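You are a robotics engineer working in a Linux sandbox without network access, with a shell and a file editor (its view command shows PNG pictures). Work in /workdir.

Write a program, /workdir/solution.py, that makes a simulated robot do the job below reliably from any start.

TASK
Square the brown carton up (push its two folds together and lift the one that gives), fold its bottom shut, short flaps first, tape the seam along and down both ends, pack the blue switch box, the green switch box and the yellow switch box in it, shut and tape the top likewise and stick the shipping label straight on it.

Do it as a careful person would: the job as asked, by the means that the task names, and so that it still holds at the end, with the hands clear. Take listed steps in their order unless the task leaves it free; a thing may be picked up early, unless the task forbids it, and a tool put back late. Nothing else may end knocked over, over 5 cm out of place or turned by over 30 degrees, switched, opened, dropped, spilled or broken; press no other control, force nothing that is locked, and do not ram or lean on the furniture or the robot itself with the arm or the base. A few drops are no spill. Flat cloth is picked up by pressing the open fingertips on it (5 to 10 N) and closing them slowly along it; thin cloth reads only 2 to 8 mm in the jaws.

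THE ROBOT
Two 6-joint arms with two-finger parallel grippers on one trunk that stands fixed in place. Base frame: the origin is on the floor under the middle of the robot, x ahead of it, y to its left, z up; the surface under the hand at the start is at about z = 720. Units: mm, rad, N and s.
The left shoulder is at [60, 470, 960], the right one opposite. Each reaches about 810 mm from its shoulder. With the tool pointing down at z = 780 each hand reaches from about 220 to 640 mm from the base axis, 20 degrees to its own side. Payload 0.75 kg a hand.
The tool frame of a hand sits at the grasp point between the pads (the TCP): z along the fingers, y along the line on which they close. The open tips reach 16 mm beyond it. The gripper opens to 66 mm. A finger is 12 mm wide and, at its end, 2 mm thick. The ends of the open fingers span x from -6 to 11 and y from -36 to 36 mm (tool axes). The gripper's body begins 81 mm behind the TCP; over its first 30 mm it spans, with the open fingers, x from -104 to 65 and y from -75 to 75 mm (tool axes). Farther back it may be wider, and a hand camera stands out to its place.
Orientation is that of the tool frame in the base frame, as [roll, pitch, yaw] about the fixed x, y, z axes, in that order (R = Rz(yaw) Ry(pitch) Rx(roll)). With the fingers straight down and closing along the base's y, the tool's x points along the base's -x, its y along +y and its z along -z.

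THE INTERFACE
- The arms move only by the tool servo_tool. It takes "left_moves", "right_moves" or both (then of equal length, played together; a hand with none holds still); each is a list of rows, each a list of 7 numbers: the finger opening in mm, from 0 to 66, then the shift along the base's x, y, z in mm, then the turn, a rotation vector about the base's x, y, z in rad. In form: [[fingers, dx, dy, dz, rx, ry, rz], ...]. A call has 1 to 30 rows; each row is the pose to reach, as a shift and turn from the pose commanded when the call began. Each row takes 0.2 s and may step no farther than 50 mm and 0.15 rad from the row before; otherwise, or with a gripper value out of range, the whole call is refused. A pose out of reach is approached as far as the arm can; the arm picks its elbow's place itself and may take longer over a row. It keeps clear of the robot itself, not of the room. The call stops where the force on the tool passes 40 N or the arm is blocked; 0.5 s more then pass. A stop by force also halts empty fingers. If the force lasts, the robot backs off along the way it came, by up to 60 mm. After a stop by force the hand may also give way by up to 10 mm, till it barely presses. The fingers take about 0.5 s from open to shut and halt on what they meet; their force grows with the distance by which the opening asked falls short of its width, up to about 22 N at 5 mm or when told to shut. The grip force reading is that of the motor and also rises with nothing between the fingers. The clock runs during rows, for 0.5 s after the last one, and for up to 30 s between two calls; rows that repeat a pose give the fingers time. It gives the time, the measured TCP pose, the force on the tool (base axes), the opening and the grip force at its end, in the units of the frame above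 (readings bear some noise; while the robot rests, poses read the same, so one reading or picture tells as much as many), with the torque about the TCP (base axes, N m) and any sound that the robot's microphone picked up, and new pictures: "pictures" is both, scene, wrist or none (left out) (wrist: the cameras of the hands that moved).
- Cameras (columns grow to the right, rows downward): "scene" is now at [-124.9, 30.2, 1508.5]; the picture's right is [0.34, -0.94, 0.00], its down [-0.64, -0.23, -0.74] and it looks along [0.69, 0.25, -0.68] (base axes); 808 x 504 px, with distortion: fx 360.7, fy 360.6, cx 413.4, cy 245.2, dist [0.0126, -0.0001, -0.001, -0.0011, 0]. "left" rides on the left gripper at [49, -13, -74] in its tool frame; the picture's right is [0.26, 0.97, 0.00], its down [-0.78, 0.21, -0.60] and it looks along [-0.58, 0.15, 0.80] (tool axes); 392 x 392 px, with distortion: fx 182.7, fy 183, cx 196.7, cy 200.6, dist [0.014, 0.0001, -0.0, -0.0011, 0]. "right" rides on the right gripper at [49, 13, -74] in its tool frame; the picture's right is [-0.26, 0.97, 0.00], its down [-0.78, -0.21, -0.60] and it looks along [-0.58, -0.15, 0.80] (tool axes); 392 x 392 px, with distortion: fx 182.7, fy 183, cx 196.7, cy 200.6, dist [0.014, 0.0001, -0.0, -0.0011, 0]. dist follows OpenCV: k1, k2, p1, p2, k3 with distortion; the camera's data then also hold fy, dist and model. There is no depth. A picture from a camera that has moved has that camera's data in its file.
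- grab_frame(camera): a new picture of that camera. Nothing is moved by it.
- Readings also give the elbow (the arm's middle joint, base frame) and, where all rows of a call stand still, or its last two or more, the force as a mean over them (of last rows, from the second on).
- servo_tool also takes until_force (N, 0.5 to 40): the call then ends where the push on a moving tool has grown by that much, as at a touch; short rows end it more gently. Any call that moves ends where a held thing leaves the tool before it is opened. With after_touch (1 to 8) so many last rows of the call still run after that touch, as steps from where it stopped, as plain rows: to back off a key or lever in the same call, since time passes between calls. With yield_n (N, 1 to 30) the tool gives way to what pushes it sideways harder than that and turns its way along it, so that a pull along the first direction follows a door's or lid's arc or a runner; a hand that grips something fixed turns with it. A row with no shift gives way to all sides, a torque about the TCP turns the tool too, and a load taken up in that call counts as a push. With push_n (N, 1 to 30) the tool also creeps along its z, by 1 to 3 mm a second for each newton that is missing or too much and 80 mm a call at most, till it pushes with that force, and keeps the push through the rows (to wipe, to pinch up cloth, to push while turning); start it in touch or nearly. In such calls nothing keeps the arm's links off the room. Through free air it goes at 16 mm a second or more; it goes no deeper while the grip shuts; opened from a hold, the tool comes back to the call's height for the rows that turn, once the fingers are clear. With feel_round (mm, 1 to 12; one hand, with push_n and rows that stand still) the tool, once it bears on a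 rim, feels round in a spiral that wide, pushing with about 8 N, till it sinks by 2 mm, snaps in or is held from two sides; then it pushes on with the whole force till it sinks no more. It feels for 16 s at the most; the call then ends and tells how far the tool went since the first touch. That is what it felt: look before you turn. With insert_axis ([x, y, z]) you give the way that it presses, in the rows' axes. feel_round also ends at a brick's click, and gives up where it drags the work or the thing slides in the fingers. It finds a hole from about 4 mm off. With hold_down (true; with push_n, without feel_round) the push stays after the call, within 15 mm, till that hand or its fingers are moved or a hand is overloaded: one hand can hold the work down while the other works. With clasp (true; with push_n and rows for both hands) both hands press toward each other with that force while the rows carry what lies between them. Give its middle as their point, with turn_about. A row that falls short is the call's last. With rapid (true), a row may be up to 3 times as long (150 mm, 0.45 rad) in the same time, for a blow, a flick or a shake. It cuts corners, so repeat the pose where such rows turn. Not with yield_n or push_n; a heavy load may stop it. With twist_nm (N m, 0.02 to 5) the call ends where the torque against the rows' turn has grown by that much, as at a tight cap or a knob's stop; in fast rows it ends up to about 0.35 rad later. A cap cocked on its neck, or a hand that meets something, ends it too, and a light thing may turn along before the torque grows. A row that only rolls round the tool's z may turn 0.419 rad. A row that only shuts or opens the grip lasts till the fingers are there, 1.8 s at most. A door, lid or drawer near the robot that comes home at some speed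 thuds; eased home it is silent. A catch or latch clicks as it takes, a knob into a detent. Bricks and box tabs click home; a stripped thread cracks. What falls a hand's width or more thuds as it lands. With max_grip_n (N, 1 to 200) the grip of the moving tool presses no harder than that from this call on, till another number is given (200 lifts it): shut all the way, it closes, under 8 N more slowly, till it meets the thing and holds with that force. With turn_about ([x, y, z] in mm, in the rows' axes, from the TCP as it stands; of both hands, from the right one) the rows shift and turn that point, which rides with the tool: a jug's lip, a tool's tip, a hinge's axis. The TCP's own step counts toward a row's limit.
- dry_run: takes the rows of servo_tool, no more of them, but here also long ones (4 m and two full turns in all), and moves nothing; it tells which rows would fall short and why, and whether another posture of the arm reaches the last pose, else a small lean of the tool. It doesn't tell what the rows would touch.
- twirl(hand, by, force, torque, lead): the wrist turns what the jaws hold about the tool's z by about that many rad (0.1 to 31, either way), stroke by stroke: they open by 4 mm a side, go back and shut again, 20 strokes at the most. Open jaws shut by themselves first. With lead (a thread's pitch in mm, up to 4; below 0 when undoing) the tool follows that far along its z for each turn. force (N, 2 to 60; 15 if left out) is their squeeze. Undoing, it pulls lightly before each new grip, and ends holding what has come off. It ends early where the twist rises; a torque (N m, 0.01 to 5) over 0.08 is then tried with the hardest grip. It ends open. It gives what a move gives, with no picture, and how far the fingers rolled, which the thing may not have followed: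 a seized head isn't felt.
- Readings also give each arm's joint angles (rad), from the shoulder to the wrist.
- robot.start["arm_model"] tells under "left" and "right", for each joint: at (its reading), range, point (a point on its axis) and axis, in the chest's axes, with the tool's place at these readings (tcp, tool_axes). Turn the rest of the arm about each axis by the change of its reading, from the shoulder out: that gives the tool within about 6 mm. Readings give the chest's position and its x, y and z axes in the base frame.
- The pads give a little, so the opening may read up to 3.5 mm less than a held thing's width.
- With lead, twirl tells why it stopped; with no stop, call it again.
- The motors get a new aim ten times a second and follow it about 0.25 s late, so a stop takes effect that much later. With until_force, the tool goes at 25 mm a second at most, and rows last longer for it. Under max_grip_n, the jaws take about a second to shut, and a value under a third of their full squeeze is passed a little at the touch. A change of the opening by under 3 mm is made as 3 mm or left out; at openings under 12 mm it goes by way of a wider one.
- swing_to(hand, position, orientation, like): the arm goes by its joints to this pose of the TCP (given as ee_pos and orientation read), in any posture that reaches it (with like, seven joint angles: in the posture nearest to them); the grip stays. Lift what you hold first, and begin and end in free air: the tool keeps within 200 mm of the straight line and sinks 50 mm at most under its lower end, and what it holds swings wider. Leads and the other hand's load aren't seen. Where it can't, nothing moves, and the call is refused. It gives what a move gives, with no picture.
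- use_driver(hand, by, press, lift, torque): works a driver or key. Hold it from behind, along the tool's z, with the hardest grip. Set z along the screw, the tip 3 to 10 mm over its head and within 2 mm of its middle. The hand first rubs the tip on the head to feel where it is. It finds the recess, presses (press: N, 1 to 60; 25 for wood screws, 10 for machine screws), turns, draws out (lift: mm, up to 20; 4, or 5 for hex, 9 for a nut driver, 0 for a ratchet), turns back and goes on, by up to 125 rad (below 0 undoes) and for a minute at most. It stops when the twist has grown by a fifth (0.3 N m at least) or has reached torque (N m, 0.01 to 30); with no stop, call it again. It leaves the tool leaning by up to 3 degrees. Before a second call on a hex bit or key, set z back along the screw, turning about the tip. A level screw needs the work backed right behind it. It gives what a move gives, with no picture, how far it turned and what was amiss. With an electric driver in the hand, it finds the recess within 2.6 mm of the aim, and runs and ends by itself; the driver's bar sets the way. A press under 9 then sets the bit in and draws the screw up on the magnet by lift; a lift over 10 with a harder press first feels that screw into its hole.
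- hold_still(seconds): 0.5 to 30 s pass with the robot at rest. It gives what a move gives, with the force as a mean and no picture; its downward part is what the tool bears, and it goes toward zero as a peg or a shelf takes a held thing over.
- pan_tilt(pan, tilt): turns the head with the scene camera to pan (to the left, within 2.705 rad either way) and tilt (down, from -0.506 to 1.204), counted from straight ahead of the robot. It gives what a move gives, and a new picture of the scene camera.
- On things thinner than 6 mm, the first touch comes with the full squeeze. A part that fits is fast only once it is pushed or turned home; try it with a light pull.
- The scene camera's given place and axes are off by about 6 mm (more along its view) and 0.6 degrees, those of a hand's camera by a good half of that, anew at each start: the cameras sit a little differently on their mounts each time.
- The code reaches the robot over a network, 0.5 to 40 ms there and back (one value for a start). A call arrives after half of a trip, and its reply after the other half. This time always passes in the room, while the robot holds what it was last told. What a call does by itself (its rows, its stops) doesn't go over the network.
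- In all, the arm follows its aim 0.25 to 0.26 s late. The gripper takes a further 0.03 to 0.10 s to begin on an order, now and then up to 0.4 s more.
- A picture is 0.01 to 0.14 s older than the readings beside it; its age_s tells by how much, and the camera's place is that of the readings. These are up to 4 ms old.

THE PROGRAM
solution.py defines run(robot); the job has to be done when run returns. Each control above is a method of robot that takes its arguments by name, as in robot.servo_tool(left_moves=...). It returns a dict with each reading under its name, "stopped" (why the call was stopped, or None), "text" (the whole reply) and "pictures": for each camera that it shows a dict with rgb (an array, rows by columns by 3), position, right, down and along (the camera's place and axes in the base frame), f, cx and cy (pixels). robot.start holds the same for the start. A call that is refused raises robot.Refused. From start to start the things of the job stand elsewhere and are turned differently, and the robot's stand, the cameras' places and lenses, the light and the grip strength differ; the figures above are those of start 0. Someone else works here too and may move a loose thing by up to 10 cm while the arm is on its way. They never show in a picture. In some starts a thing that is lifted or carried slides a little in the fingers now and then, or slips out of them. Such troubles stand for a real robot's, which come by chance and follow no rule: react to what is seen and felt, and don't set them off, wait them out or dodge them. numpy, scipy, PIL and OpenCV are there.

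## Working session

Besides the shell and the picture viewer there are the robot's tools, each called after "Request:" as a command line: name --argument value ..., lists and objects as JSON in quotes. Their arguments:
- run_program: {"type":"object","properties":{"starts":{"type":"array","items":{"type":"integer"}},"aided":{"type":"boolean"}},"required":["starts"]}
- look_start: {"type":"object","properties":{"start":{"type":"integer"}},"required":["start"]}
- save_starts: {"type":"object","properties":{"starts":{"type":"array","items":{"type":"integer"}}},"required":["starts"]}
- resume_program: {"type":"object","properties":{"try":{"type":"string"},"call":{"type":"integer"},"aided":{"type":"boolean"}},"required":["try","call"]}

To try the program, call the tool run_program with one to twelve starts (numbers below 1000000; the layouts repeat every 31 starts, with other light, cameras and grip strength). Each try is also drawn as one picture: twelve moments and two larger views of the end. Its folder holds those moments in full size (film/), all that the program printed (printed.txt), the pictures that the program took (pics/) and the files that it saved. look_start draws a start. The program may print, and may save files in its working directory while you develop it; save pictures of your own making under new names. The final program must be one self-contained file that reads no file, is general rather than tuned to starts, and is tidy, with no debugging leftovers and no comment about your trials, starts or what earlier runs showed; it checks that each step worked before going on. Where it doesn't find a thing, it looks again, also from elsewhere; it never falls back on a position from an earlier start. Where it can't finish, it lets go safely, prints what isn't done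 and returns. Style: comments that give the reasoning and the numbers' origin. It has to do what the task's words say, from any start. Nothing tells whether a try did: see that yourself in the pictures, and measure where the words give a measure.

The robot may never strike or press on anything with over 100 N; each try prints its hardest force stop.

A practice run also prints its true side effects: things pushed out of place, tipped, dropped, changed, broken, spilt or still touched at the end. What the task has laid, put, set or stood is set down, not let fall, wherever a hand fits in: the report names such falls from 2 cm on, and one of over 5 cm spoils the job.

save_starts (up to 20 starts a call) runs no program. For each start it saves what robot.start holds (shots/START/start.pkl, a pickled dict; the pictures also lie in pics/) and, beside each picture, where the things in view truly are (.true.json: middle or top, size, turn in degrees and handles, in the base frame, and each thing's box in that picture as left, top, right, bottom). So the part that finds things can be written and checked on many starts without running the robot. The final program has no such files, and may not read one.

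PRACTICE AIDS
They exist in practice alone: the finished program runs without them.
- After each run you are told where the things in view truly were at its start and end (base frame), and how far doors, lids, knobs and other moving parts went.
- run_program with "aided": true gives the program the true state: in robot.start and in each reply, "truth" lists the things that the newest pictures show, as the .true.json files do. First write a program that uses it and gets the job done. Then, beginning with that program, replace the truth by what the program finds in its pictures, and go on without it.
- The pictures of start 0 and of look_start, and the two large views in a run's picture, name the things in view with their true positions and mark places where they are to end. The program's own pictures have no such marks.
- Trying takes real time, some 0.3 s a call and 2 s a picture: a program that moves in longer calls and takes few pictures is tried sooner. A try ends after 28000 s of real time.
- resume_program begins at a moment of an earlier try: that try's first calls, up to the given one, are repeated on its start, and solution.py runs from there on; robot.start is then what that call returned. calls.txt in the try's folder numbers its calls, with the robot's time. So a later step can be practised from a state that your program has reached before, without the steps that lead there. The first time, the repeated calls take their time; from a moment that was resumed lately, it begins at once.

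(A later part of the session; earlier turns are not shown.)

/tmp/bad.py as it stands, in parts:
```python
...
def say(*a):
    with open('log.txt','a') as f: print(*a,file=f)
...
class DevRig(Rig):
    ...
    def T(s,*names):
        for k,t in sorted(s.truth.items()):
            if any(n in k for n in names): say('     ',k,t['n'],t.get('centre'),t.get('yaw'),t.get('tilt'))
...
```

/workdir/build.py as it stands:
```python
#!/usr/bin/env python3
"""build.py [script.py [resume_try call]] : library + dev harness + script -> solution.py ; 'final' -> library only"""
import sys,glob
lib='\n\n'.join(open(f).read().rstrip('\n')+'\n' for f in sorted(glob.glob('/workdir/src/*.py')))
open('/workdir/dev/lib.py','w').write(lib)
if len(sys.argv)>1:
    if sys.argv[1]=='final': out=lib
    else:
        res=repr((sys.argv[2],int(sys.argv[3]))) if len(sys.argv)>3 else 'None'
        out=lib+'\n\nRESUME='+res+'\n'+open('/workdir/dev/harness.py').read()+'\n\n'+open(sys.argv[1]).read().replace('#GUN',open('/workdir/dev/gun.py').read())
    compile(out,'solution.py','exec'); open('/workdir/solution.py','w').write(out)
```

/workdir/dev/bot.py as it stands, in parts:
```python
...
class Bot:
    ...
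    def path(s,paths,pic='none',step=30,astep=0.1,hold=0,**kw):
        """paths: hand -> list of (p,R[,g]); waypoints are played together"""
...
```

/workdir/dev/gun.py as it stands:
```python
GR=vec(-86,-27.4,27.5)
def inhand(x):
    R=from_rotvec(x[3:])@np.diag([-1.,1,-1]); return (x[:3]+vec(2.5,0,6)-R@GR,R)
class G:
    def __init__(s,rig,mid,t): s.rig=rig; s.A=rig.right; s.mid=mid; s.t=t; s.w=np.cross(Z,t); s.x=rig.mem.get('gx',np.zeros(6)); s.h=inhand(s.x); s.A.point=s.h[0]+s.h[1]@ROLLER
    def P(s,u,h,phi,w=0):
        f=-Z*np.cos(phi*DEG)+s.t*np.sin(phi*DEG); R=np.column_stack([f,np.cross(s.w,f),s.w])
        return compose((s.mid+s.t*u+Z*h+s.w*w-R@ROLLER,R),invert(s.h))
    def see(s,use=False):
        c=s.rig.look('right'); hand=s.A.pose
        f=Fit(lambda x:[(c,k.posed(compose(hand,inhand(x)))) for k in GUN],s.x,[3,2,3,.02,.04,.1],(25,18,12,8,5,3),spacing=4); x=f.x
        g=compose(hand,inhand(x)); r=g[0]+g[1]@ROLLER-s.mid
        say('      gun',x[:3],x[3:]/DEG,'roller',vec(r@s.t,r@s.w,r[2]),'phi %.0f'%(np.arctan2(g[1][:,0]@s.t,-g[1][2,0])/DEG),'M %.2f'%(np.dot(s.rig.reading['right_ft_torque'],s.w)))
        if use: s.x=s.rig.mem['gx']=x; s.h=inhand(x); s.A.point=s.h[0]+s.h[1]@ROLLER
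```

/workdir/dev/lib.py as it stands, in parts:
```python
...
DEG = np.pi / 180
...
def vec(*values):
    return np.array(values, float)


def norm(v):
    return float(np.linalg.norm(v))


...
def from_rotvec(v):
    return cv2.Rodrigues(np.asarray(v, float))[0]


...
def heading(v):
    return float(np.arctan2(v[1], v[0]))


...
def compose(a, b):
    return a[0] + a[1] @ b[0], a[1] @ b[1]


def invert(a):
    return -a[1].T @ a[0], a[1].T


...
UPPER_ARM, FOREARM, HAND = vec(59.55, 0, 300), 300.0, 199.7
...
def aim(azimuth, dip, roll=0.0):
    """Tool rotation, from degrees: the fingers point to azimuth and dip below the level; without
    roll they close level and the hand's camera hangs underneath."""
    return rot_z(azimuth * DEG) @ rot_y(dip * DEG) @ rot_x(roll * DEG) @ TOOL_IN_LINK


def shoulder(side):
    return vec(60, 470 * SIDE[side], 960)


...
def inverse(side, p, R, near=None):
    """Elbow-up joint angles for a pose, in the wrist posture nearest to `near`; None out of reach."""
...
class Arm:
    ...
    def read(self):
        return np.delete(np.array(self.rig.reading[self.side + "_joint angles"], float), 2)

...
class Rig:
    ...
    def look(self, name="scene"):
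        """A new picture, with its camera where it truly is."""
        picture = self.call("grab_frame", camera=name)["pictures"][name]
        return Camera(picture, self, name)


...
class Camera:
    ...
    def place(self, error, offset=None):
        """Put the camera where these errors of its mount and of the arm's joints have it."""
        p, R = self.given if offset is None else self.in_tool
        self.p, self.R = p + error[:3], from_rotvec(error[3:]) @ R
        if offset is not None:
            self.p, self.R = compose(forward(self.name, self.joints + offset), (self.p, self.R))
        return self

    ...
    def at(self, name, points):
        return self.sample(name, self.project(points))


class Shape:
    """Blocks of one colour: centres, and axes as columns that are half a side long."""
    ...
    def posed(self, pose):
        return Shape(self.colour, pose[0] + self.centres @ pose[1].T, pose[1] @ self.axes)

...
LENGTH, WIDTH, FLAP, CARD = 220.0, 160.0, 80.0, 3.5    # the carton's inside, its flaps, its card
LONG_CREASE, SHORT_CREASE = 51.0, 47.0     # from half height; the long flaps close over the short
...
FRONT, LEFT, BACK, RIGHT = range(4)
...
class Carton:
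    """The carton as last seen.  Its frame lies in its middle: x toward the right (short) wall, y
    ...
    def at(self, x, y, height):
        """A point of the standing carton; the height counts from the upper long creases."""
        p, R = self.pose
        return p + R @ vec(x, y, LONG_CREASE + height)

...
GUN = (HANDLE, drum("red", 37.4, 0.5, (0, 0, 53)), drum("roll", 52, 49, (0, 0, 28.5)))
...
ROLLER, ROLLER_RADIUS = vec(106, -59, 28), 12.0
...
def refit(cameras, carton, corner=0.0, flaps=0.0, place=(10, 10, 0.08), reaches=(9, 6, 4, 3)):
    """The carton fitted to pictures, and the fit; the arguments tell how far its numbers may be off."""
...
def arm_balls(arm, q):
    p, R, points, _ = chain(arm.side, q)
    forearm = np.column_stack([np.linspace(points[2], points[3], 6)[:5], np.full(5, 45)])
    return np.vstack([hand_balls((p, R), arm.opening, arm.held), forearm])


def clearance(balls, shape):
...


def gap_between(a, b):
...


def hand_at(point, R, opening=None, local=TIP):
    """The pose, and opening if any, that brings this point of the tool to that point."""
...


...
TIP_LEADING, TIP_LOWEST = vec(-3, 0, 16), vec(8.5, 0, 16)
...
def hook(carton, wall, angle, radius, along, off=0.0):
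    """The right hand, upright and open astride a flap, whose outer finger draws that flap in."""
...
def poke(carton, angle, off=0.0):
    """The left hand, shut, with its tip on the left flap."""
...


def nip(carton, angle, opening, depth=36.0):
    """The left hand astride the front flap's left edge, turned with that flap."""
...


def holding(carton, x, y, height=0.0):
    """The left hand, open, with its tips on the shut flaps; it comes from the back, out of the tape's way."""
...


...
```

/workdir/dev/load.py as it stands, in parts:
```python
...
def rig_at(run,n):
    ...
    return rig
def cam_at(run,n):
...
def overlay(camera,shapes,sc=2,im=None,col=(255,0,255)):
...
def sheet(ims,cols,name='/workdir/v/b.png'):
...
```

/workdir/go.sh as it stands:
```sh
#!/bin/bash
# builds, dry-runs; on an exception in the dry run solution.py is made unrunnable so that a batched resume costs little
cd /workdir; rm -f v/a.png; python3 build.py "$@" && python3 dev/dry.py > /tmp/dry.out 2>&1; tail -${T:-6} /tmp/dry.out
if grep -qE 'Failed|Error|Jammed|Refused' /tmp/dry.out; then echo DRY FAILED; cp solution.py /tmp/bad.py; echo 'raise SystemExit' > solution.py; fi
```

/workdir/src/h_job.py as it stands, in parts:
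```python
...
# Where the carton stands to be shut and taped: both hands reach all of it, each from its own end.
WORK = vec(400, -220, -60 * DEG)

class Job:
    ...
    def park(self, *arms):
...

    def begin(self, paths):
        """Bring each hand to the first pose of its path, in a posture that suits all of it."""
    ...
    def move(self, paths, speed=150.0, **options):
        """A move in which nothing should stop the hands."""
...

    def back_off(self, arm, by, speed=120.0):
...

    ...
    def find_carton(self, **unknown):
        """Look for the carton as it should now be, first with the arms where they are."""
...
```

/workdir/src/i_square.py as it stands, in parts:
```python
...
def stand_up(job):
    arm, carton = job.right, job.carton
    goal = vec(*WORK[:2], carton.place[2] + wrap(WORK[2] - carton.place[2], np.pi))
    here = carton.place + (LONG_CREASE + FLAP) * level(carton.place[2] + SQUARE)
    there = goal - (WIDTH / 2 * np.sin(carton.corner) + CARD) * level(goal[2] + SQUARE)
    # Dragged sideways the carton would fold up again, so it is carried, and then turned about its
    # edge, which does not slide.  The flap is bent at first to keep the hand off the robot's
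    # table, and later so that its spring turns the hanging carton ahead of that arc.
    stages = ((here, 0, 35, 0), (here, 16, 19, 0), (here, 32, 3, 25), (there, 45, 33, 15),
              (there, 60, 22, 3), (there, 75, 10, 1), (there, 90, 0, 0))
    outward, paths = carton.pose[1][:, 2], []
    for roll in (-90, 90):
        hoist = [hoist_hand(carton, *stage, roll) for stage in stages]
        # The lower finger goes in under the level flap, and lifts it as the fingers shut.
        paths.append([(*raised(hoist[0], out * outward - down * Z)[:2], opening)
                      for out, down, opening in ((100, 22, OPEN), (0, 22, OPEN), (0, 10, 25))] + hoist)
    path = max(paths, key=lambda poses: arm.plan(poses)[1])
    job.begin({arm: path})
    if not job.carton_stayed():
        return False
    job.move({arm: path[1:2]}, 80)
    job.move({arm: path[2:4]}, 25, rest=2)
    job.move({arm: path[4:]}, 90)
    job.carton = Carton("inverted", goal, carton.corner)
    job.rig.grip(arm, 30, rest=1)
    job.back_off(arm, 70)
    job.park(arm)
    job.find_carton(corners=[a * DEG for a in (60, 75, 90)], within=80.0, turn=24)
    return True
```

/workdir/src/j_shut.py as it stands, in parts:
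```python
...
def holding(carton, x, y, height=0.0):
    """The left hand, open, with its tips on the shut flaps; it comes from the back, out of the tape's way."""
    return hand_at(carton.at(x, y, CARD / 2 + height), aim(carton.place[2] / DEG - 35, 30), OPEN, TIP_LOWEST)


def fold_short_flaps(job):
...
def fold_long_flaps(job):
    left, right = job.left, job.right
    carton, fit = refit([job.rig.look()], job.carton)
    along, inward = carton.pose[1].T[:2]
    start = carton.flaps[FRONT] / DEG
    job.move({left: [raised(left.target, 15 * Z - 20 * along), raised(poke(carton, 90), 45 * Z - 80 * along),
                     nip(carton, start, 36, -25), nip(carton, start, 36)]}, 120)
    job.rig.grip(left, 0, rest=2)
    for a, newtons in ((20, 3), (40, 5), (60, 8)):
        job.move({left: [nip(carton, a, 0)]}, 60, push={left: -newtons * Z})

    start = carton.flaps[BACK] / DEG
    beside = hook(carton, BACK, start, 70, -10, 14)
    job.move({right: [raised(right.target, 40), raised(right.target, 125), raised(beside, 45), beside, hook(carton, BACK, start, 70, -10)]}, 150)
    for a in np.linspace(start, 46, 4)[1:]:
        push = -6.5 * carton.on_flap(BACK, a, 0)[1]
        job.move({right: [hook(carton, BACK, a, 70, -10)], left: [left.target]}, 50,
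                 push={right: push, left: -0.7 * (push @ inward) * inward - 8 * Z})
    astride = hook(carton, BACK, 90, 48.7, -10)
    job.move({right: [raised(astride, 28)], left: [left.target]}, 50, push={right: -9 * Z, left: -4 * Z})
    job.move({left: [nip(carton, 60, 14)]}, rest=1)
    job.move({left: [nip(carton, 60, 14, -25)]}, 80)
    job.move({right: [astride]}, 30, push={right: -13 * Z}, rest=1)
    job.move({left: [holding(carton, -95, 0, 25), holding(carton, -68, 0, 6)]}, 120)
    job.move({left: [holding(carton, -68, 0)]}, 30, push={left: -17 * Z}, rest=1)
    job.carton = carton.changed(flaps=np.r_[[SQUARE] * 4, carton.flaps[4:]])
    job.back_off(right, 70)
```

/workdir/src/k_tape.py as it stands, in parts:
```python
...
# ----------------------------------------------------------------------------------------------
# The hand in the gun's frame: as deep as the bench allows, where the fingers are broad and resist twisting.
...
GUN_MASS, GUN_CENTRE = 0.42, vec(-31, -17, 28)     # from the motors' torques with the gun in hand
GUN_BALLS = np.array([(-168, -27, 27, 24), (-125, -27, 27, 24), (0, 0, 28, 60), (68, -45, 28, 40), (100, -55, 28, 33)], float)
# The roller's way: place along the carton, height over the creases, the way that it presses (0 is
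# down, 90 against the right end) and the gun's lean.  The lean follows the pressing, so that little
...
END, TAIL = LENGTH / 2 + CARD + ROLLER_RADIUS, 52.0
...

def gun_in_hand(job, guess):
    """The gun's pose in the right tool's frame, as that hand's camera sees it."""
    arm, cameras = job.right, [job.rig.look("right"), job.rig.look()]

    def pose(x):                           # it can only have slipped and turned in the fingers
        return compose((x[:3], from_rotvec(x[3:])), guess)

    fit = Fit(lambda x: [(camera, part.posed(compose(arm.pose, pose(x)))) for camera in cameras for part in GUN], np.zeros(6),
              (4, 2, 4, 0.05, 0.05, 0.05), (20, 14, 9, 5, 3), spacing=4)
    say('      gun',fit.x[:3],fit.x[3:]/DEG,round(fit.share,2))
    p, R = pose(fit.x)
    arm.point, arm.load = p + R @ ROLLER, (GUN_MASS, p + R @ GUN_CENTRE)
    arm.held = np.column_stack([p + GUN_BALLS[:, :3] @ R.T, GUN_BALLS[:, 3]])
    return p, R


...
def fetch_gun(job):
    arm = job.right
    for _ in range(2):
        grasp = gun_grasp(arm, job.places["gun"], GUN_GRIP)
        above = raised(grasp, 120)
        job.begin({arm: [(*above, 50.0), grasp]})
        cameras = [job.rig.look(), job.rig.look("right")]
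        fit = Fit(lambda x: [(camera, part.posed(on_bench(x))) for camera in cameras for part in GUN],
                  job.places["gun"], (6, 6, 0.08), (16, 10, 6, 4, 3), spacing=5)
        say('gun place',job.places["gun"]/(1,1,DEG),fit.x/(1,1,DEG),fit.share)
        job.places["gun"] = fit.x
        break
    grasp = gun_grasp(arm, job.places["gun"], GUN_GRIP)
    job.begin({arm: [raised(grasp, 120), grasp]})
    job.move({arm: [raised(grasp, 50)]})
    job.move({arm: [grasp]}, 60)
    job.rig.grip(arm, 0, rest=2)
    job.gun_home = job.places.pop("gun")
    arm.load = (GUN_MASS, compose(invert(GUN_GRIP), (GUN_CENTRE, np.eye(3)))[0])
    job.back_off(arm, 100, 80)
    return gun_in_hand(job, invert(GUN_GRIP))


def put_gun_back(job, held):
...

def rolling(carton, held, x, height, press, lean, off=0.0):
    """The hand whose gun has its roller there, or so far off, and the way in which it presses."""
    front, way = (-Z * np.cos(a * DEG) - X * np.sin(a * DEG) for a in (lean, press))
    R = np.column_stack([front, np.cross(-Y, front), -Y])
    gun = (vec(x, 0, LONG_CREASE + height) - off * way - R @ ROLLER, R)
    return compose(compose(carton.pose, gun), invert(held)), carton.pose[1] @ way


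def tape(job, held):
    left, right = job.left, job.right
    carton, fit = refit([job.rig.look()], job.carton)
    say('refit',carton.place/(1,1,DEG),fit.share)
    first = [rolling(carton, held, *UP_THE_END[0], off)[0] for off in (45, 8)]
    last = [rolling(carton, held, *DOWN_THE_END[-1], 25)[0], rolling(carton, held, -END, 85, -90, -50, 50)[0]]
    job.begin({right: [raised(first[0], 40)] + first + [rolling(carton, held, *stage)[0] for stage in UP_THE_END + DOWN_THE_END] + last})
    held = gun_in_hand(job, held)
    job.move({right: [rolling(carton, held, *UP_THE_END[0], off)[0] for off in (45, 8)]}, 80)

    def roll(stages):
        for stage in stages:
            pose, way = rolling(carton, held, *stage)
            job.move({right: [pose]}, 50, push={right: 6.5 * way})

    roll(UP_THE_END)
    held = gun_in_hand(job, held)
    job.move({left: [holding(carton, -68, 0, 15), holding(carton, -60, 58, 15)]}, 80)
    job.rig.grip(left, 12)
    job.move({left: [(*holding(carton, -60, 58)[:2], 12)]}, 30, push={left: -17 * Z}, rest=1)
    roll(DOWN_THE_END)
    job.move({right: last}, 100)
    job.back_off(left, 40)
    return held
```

View /workdir/v/a.png

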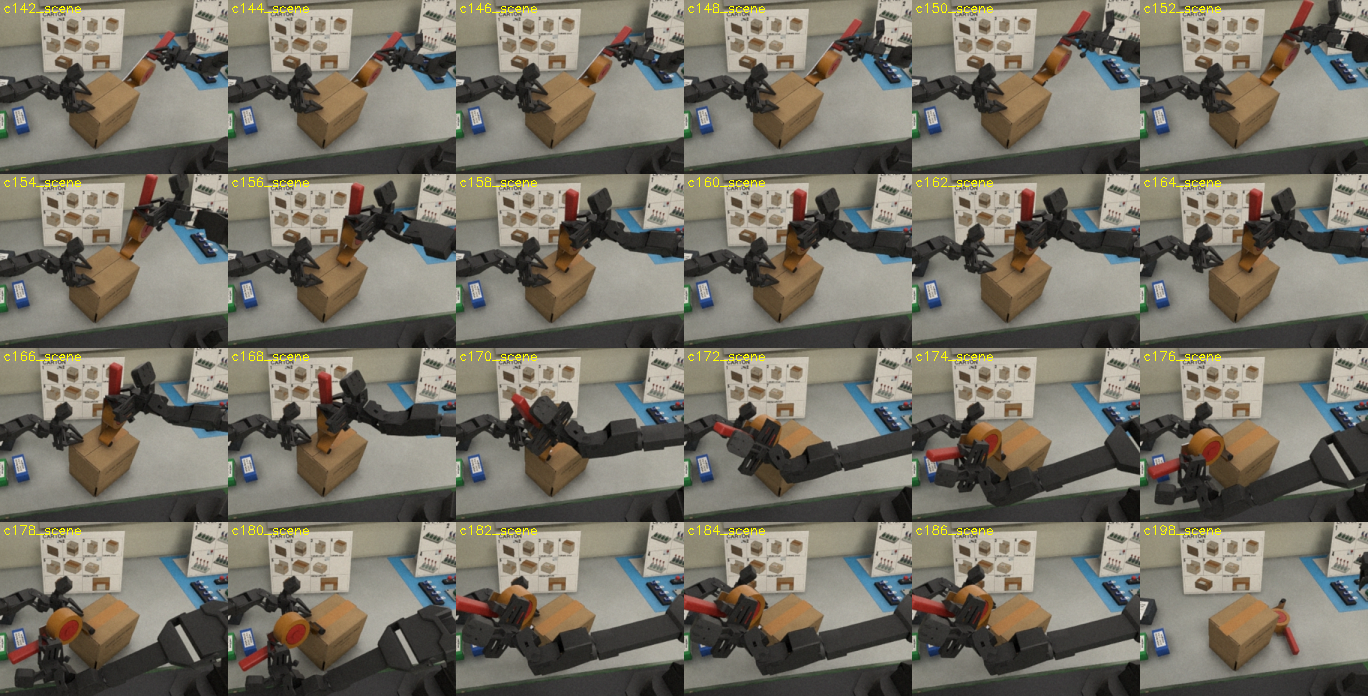

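```bash
cd /workdir; cat > /tmp/a.py <<'E'
import sys; sys.path.insert(0,'/workdir/dev')
from load import *
ims=[]
for n in (133,139,159):
    c=cam_at('060',n); a=c.rig.right
    ims.append(overlay(c,[p.posed(compose(a.pose,invert(GUN_GRIP))) for p in GUN],1))
def crop(n,box,sc):
    im=cv2.imread(f'/workdir/runs/060_start1/c{n}_scene.png')[box[1]:box[3],box[0]:box[2]]; return cv2.resize(im,None,fx=sc,fy=sc,interpolation=cv2.INTER_CUBIC)
ims+= [crop(n,(400,150,570,320),2.3) for n in (158,180,198)]
sheet(ims,3)
E
python3 /tmp/a.py
```

```text
(no output)
```

View /workdir/v/b.png

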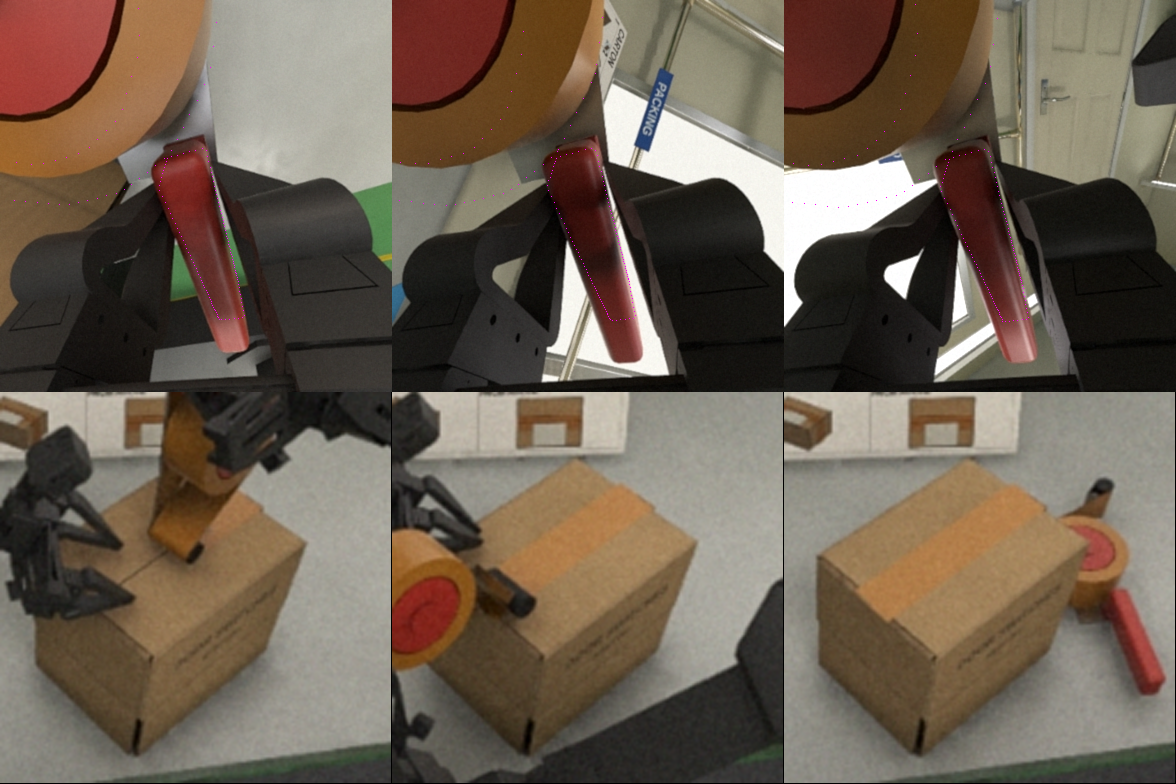

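```bash
cd /workdir; python3 - <<'E'
s=open('src/k_tape.py').read()
s=s.replace("""# The hand in the gun's frame: as deep as the bench allows, where the fingers are broad and resist twisting.
GUN_GRIP = (vec(-80, -27.4, 20), aim(0, 90, 180))""","""# The hand in the gun's frame: the pads flat on the handle, near the roll so that the weight twists least.
GUN_GRIP = (vec(-79, -27.4, 32), aim(0, 90, 180))""")
open('src/k_tape.py','w').write(s)
E
python3 build.py; cat > /tmp/a.py <<'E'
import sys; sys.path.insert(0,'/workdir/dev')
from load import *
np.set_printoptions(precision=2)
held=invert(GUN_GRIP)
rig=rig_at('060',121); L,A=rig.arms; A.opening=22; L.opening=12
A.held=np.column_stack([held[0]+GUN_BALLS[:,:3]@held[1].T,GUN_BALLS[:,3]])
table=Shape('t',[(-200,0,633)],[np.diag((400,800,200))])
def roll2(c,x,h,lean,cant):
    p,R=rolling(c,held,x,h,0,lean)[0]; o=c.at(x,0,h); T=from_rotvec(-c.pose[1][:,0]*cant*DEG); return o+T@(p-o),T@R
for W in ((400,-220,-60),(420,-200,-70),(430,-200,-70),(420,-190,-75),(440,-200,-65)):
  c=Carton('upright',vec(W[0],W[1],W[2]*DEG)); print(W)
  pl=hand_at(c.at(-70,60,2),aim(W[2]-30,28),12,TIP_LOWEST); ql=inverse('left',*pl[:2]); print('  left reach',norm(pl[0]-pl[1][:,2]*HAND-shoulder('left')).__round__(),[round(norm(p[0]-p[1][:,2]*HAND-shoulder('left'))) for p in (poke(c,92),nip(c,0,0),nip(c,60,0),holding(c,-68,0))],'right',[round(norm(p[0]-p[1][:,2]*HAND-shoulder('right'))) for p in (hook(c,BACK,-40,68,-10,14),hook(c,RIGHT,-40,68,28,14))])
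  for cant in (0,10):
    o=[]
    for lean in (-55,-62,-70,-78):
        p=roll2(c,-END,-48,lean,cant); q=inverse('right',*p); b=arm_balls(A,q)
        o.append('%d: %.0f/%.0f'%(lean,clearance(b,table),gap_between(b,arm_balls(L,ql)) if ql is not None else 0))
    print('  cant',cant,*o)
E
python3 /tmp/a.py
```

```text
(400, -220, -60)
  left reach 546 [551, 505, 497, 553] right [553, 477]
  cant 0 -55: 0/-33 -62: -21/-31 -70: -46/-24 -78: -62/-14
  cant 10 -55: 15/-52 -62: -6/-47 -70: -31/-36 -78: -56/-23
(420, -200, -70)
  left reach 584 [528, 473, 490, 577] right [577, 478]
  cant 0 -55: 17/-33 -62: 5/-31 -70: -6/-24 -78: -30/-14
  cant 10 -55: 38/-52 -62: 21/-47 -70: 10/-36 -78: -3/-23
(430, -200, -70)
  left reach 591 [533, 477, 495, 583] right [586, 487]
  cant 0 -55: 25/-33 -62: 15/-31 -70: -6/-24 -78: -30/-14
  cant 10 -55: 46/-52 -62: 30/-47 -70: 20/-36 -78: -3/-23
(420, -190, -75)
  left reach 599 [518, 460, 488, 586] right [581, 469]
  cant 0 -55: 33/-33 -62: 16/-31 -70: -6/-24 -78: -30/-14
  cant 10 -55: 56/-52 -62: 42/-47 -70: 21/-36 -78: -3/-23
(440, -200, -65)
  left reach 578 [541, 488, 497, 575] right [595, 509]
  cant 0 -55: 17/-33 -62: 4/-31 -70: -6/-24 -78: -30/-14
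  cant 10 -55: 37/-52 -62: 20/-47 -70: 8/-36 -78: -3/-23
```

```bash
cd /workdir; python3 - <<'E'
s=open('src/h_job.py').read()
s=s.replace("WORK = vec(400, -220, -60 * DEG)","WORK = vec(420, -200, -70 * DEG)")
open('src/h_job.py','w').write(s)
s=open('src/i_square.py').read()
s=s.replace("""((here, 0, 35, 0), (here, 16, 19, 0), (here, 32, 3, 25), (there, 45, 33, 15),
              (there, 60, 22, 3), (there, 75, 10, 1), (there, 90, 0, 0))""","""((here, 0, 35, 0), (here, 16, 19, 0), (here, 32, 3, 25), (there, 52, 30, 15),
              (there, 70, 15, 3), (there, 90, 0, 0))""")
open('src/i_square.py','w').write(s)
s=open('src/j_shut.py').read()
s=s.replace("push={right: -13 * Z}","push={right: -11 * Z}").replace("push={left: -17 * Z}","push={left: -14 * Z}")
s=s.replace("aim(carton.place[2] / DEG - 35, 30)","aim(carton.place[2] / DEG - 28, 29)")
open('src/j_shut.py','w').write(s)
s=open('src/k_tape.py').read()
a=s.index("# The roller's way"); b=s.index("def gun_in_hand")
s=s[:a]+'''# The roller's way: place along the carton, height over the creases, the gun's lean, and newtons
# toward the left and downward.  The lean follows the pressing, so that little twist comes on the
# grip, as far as it can without the roll touching the bench or the carton.  The soft arm would
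# hang on a corner, so the roller goes right past each one before it presses the next face.
END, TOP, TAIL = LENGTH / 2 + CARD + ROLLER_RADIUS, CARD / 2 + ROLLER_RADIUS, 50.0
UP_THE_END = ((END, -TAIL, 54, 5.5, 0), (END, -3, 54, 5.5, 0), (END, TOP, 42, 2.5, 0), (END - 20, TOP, 8, 0, 3),
              (END - 30, TOP, -5, 0, 7), (0, TOP, -9, 0, 7))
DOWN_THE_END = ((-70, TOP, -12, 0, 7), (18 - END, TOP, -22, 0, 6), (-END - 4, 9, -50, 0, 0), (-END - 4, -7, -74, 0, 0),
                (-END, -7, -74, -5, 0), (-END, -28, -76, -5, 0), (-END, -TAIL, -76, -5, 0))
LOWEST_GRIP = 900.0                # the hand hangs 60 mm below this, over the robot's own table


'''+s[b:]
a=s.index("def rolling(")
s=s[:a]+'''def rolling(carton, held, x, height, lean, *_):
    """The hand whose gun has its roller there."""
    reach = (ROLLER - GUN_GRIP[0])[:2]
    rise = np.clip((LOWEST_GRIP - carton.at(x, 0, height)[2]) / norm(reach), -1, 1)
    lean = max(lean * DEG, heading(reach) - np.arccos(rise))
    front = -Z * np.cos(lean) - X * np.sin(lean)
    R = np.column_stack([front, np.cross(-Y, front), -Y])
    return compose(compose(carton.pose, (vec(x, 0, LONG_CREASE + height) - R @ ROLLER, R)), invert(held))


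def steadying(carton, height=0.0):
    """The left hand, shut and turned edgewise, on the back flap beside the tape's way."""
    return hand_at(carton.at(-70, 60, CARD / 2 + height), aim(carton.place[2] / DEG - 28, 29, -60), 0.0, vec(5, 0, 16))


def tape(job, held):
    left, right = job.left, job.right
    carton, fit = refit([job.rig.look()], job.carton)
    say('refit',carton.place/(1,1,DEG),fit.share)
    coming, leaving = ((END + 45, -10, 54), (END + 40, -TAIL, 54), (END + 8, -TAIL, 54)), ((-END - 25, -TAIL, -76), (-END - 50, 80, -50))
    job.begin({right: [rolling(carton, held, *stage) for stage in coming + UP_THE_END + DOWN_THE_END + leaving]})
    held = gun_in_hand(job, held)
    job.move({right: [rolling(carton, held, *stage) for stage in coming]}, 80)

    def roll(stages):
        for stage in stages:
            job.move({right: [rolling(carton, held, *stage)]}, 50, push={right: carton.pose[1] @ vec(-stage[3], 0, -stage[4])})

    roll(UP_THE_END)
    job.move({left: [holding(carton, -68, 0, 15), steadying(carton, 25), steadying(carton, 6)]}, 100)
    job.move({left: [steadying(carton)]}, 30, push={left: -14 * Z}, rest=1)
    roll(DOWN_THE_END)
    gun_in_hand(job, held)
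    job.move({right: [rolling(carton, held, *stage) for stage in leaving]}, 100)
    job.back_off(left, 40)
    return held
'''
s=s.replace("""    arm.load = (GUN_MASS, compose""","""    gun_in_hand(job, invert(GUN_GRIP))
    arm.load = (GUN_MASS, compose""")
open('src/k_tape.py','w').write(s)
E
cat > dev/t4.py <<'E'
SPY=('roll',)
def main(rig,job):
    job.find_carton(corners=[80*DEG]); stand_up(job)
    job.find_carton(corners=[80*DEG],flaps=np.r_[[.1]*4,[0]*4]); fold_short_flaps(job); fold_long_flaps(job)
    held=fetch_gun(job); rig.mem['held']=held; held=tape(job,held); put_gun_back(job,held); job.park(); rig.look(); say(rig.sounds); rig.T('gun')
E
T=12 ./go.sh dev/t4.py 053_start1 66
```

```text
gun place [ 494.1 -432.3  355.1] [ 494.2 -432.2  355.2] 0.4346590909090909
      gun [1.9 1.  1.5] [-0.7 -0.6 -2.5] 0.45
      gun [ 0.2  0.  -0.2] [0.  0.1 0. ] 0.0
refit [ 419.3 -189.8  -86.1] 0.2374429223744292
", line 1470, in main
", line 1375, in tape
", line 1028, in begin
sol.Failed: the right hand cannot reach its work
calls 120 sim 127 real 2 cpu 3
DRY FAILED
```

```bash
cd /workdir; ls; ls src dev; wc -l src/*; cat go.sh show.sh build.py
```

```text
build.py
dev
go.sh
mont.py
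old
pics
runs
shots
show.sh
solution.py
src
start0
summ.py
v
dev:
__pycache__
bot.py
cam.py
dry.py
fit.py
gun.py
harness.py
kin.py
lib.py
load.py
off.py
plot.py
s1.py
s10.py
s11.py
s12.py
s13.py
s14.py
s15.py
s16.py
s17.py
s18.py
s19.py
s2.py
s20.py
s21.py
s22.py
s3.py
s4.py
s5.py
s6.py
s7.py
s8.py
s9.py
study.pkl
study.py
study2.py
study3.py
study4.py
study5.py
t1.py
t2.py
t3.py
t4.py
t_cal.py
t_cal2.py
t_find.py
t_give.py
t_give2.py
t_views.py
truth0.py

src:
a_geom.py
b_arm.py
c_vision.py
d_things.py
e_find.py
f_travel.py
g_survey.py
h_job.py
i_square.py
j_shut.py
k_tape.py
  142 src/a_geom.py
  200 src/b_arm.py
  205 src/c_vision.py
   96 src/d_things.py
  166 src/e_find.py
   94 src/f_travel.py
   82 src/g_survey.py
   74 src/h_job.py
  110 src/i_square.py
   83 src/j_shut.py
  118 src/k_tape.py
 1370 total
#!/bin/bash
# builds, dry-runs; on an exception in the dry run solution.py is made unrunnable so that a batched resume costs little
cd /workdir; rm -f v/a.png; python3 build.py "$@" && python3 dev/dry.py > /tmp/dry.out 2>&1; tail -${T:-6} /tmp/dry.out
if grep -qE 'Failed|Error|Jammed|Refused' /tmp/dry.out; then echo DRY FAILED; cp solution.py /tmp/bad.py; echo 'raise SystemExit' > solution.py; fi
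#!/bin/bash
# show.sh RUN [cols scale crop] : log + montage of scene pictures
d=$(ls -d /workdir/runs/$1* | head -1); cut -c1-${W:-175} $d/log.txt | tail -${N:-60}
python3 /workdir/mont.py /workdir/v/a.png ${2:-4} ${3:-1} $(ls $d/c*_scene.png | tail -${M:-12} | sed "s/\$/:${4:-180,100,620,400}/")
#!/usr/bin/env python3
"""build.py [script.py [resume_try call]] : library + dev harness + script -> solution.py ; 'final' -> library only"""
import sys,glob
lib='\n\n'.join(open(f).read().rstrip('\n')+'\n' for f in sorted(glob.glob('/workdir/src/*.py')))
open('/workdir/dev/lib.py','w').write(lib)
if len(sys.argv)>1:
    if sys.argv[1]=='final': out=lib
    else:
        res=repr((sys.argv[2],int(sys.argv[3]))) if len(sys.argv)>3 else 'None'
        out=lib+'\n\nRESUME='+res+'\n'+open('/workdir/dev/harness.py').read()+'\n\n'+open(sys.argv[1]).read().replace('#GUN',open('/workdir/dev/gun.py').read())
    compile(out,'solution.py','exec'); open('/workdir/solution.py','w').write(out)
```

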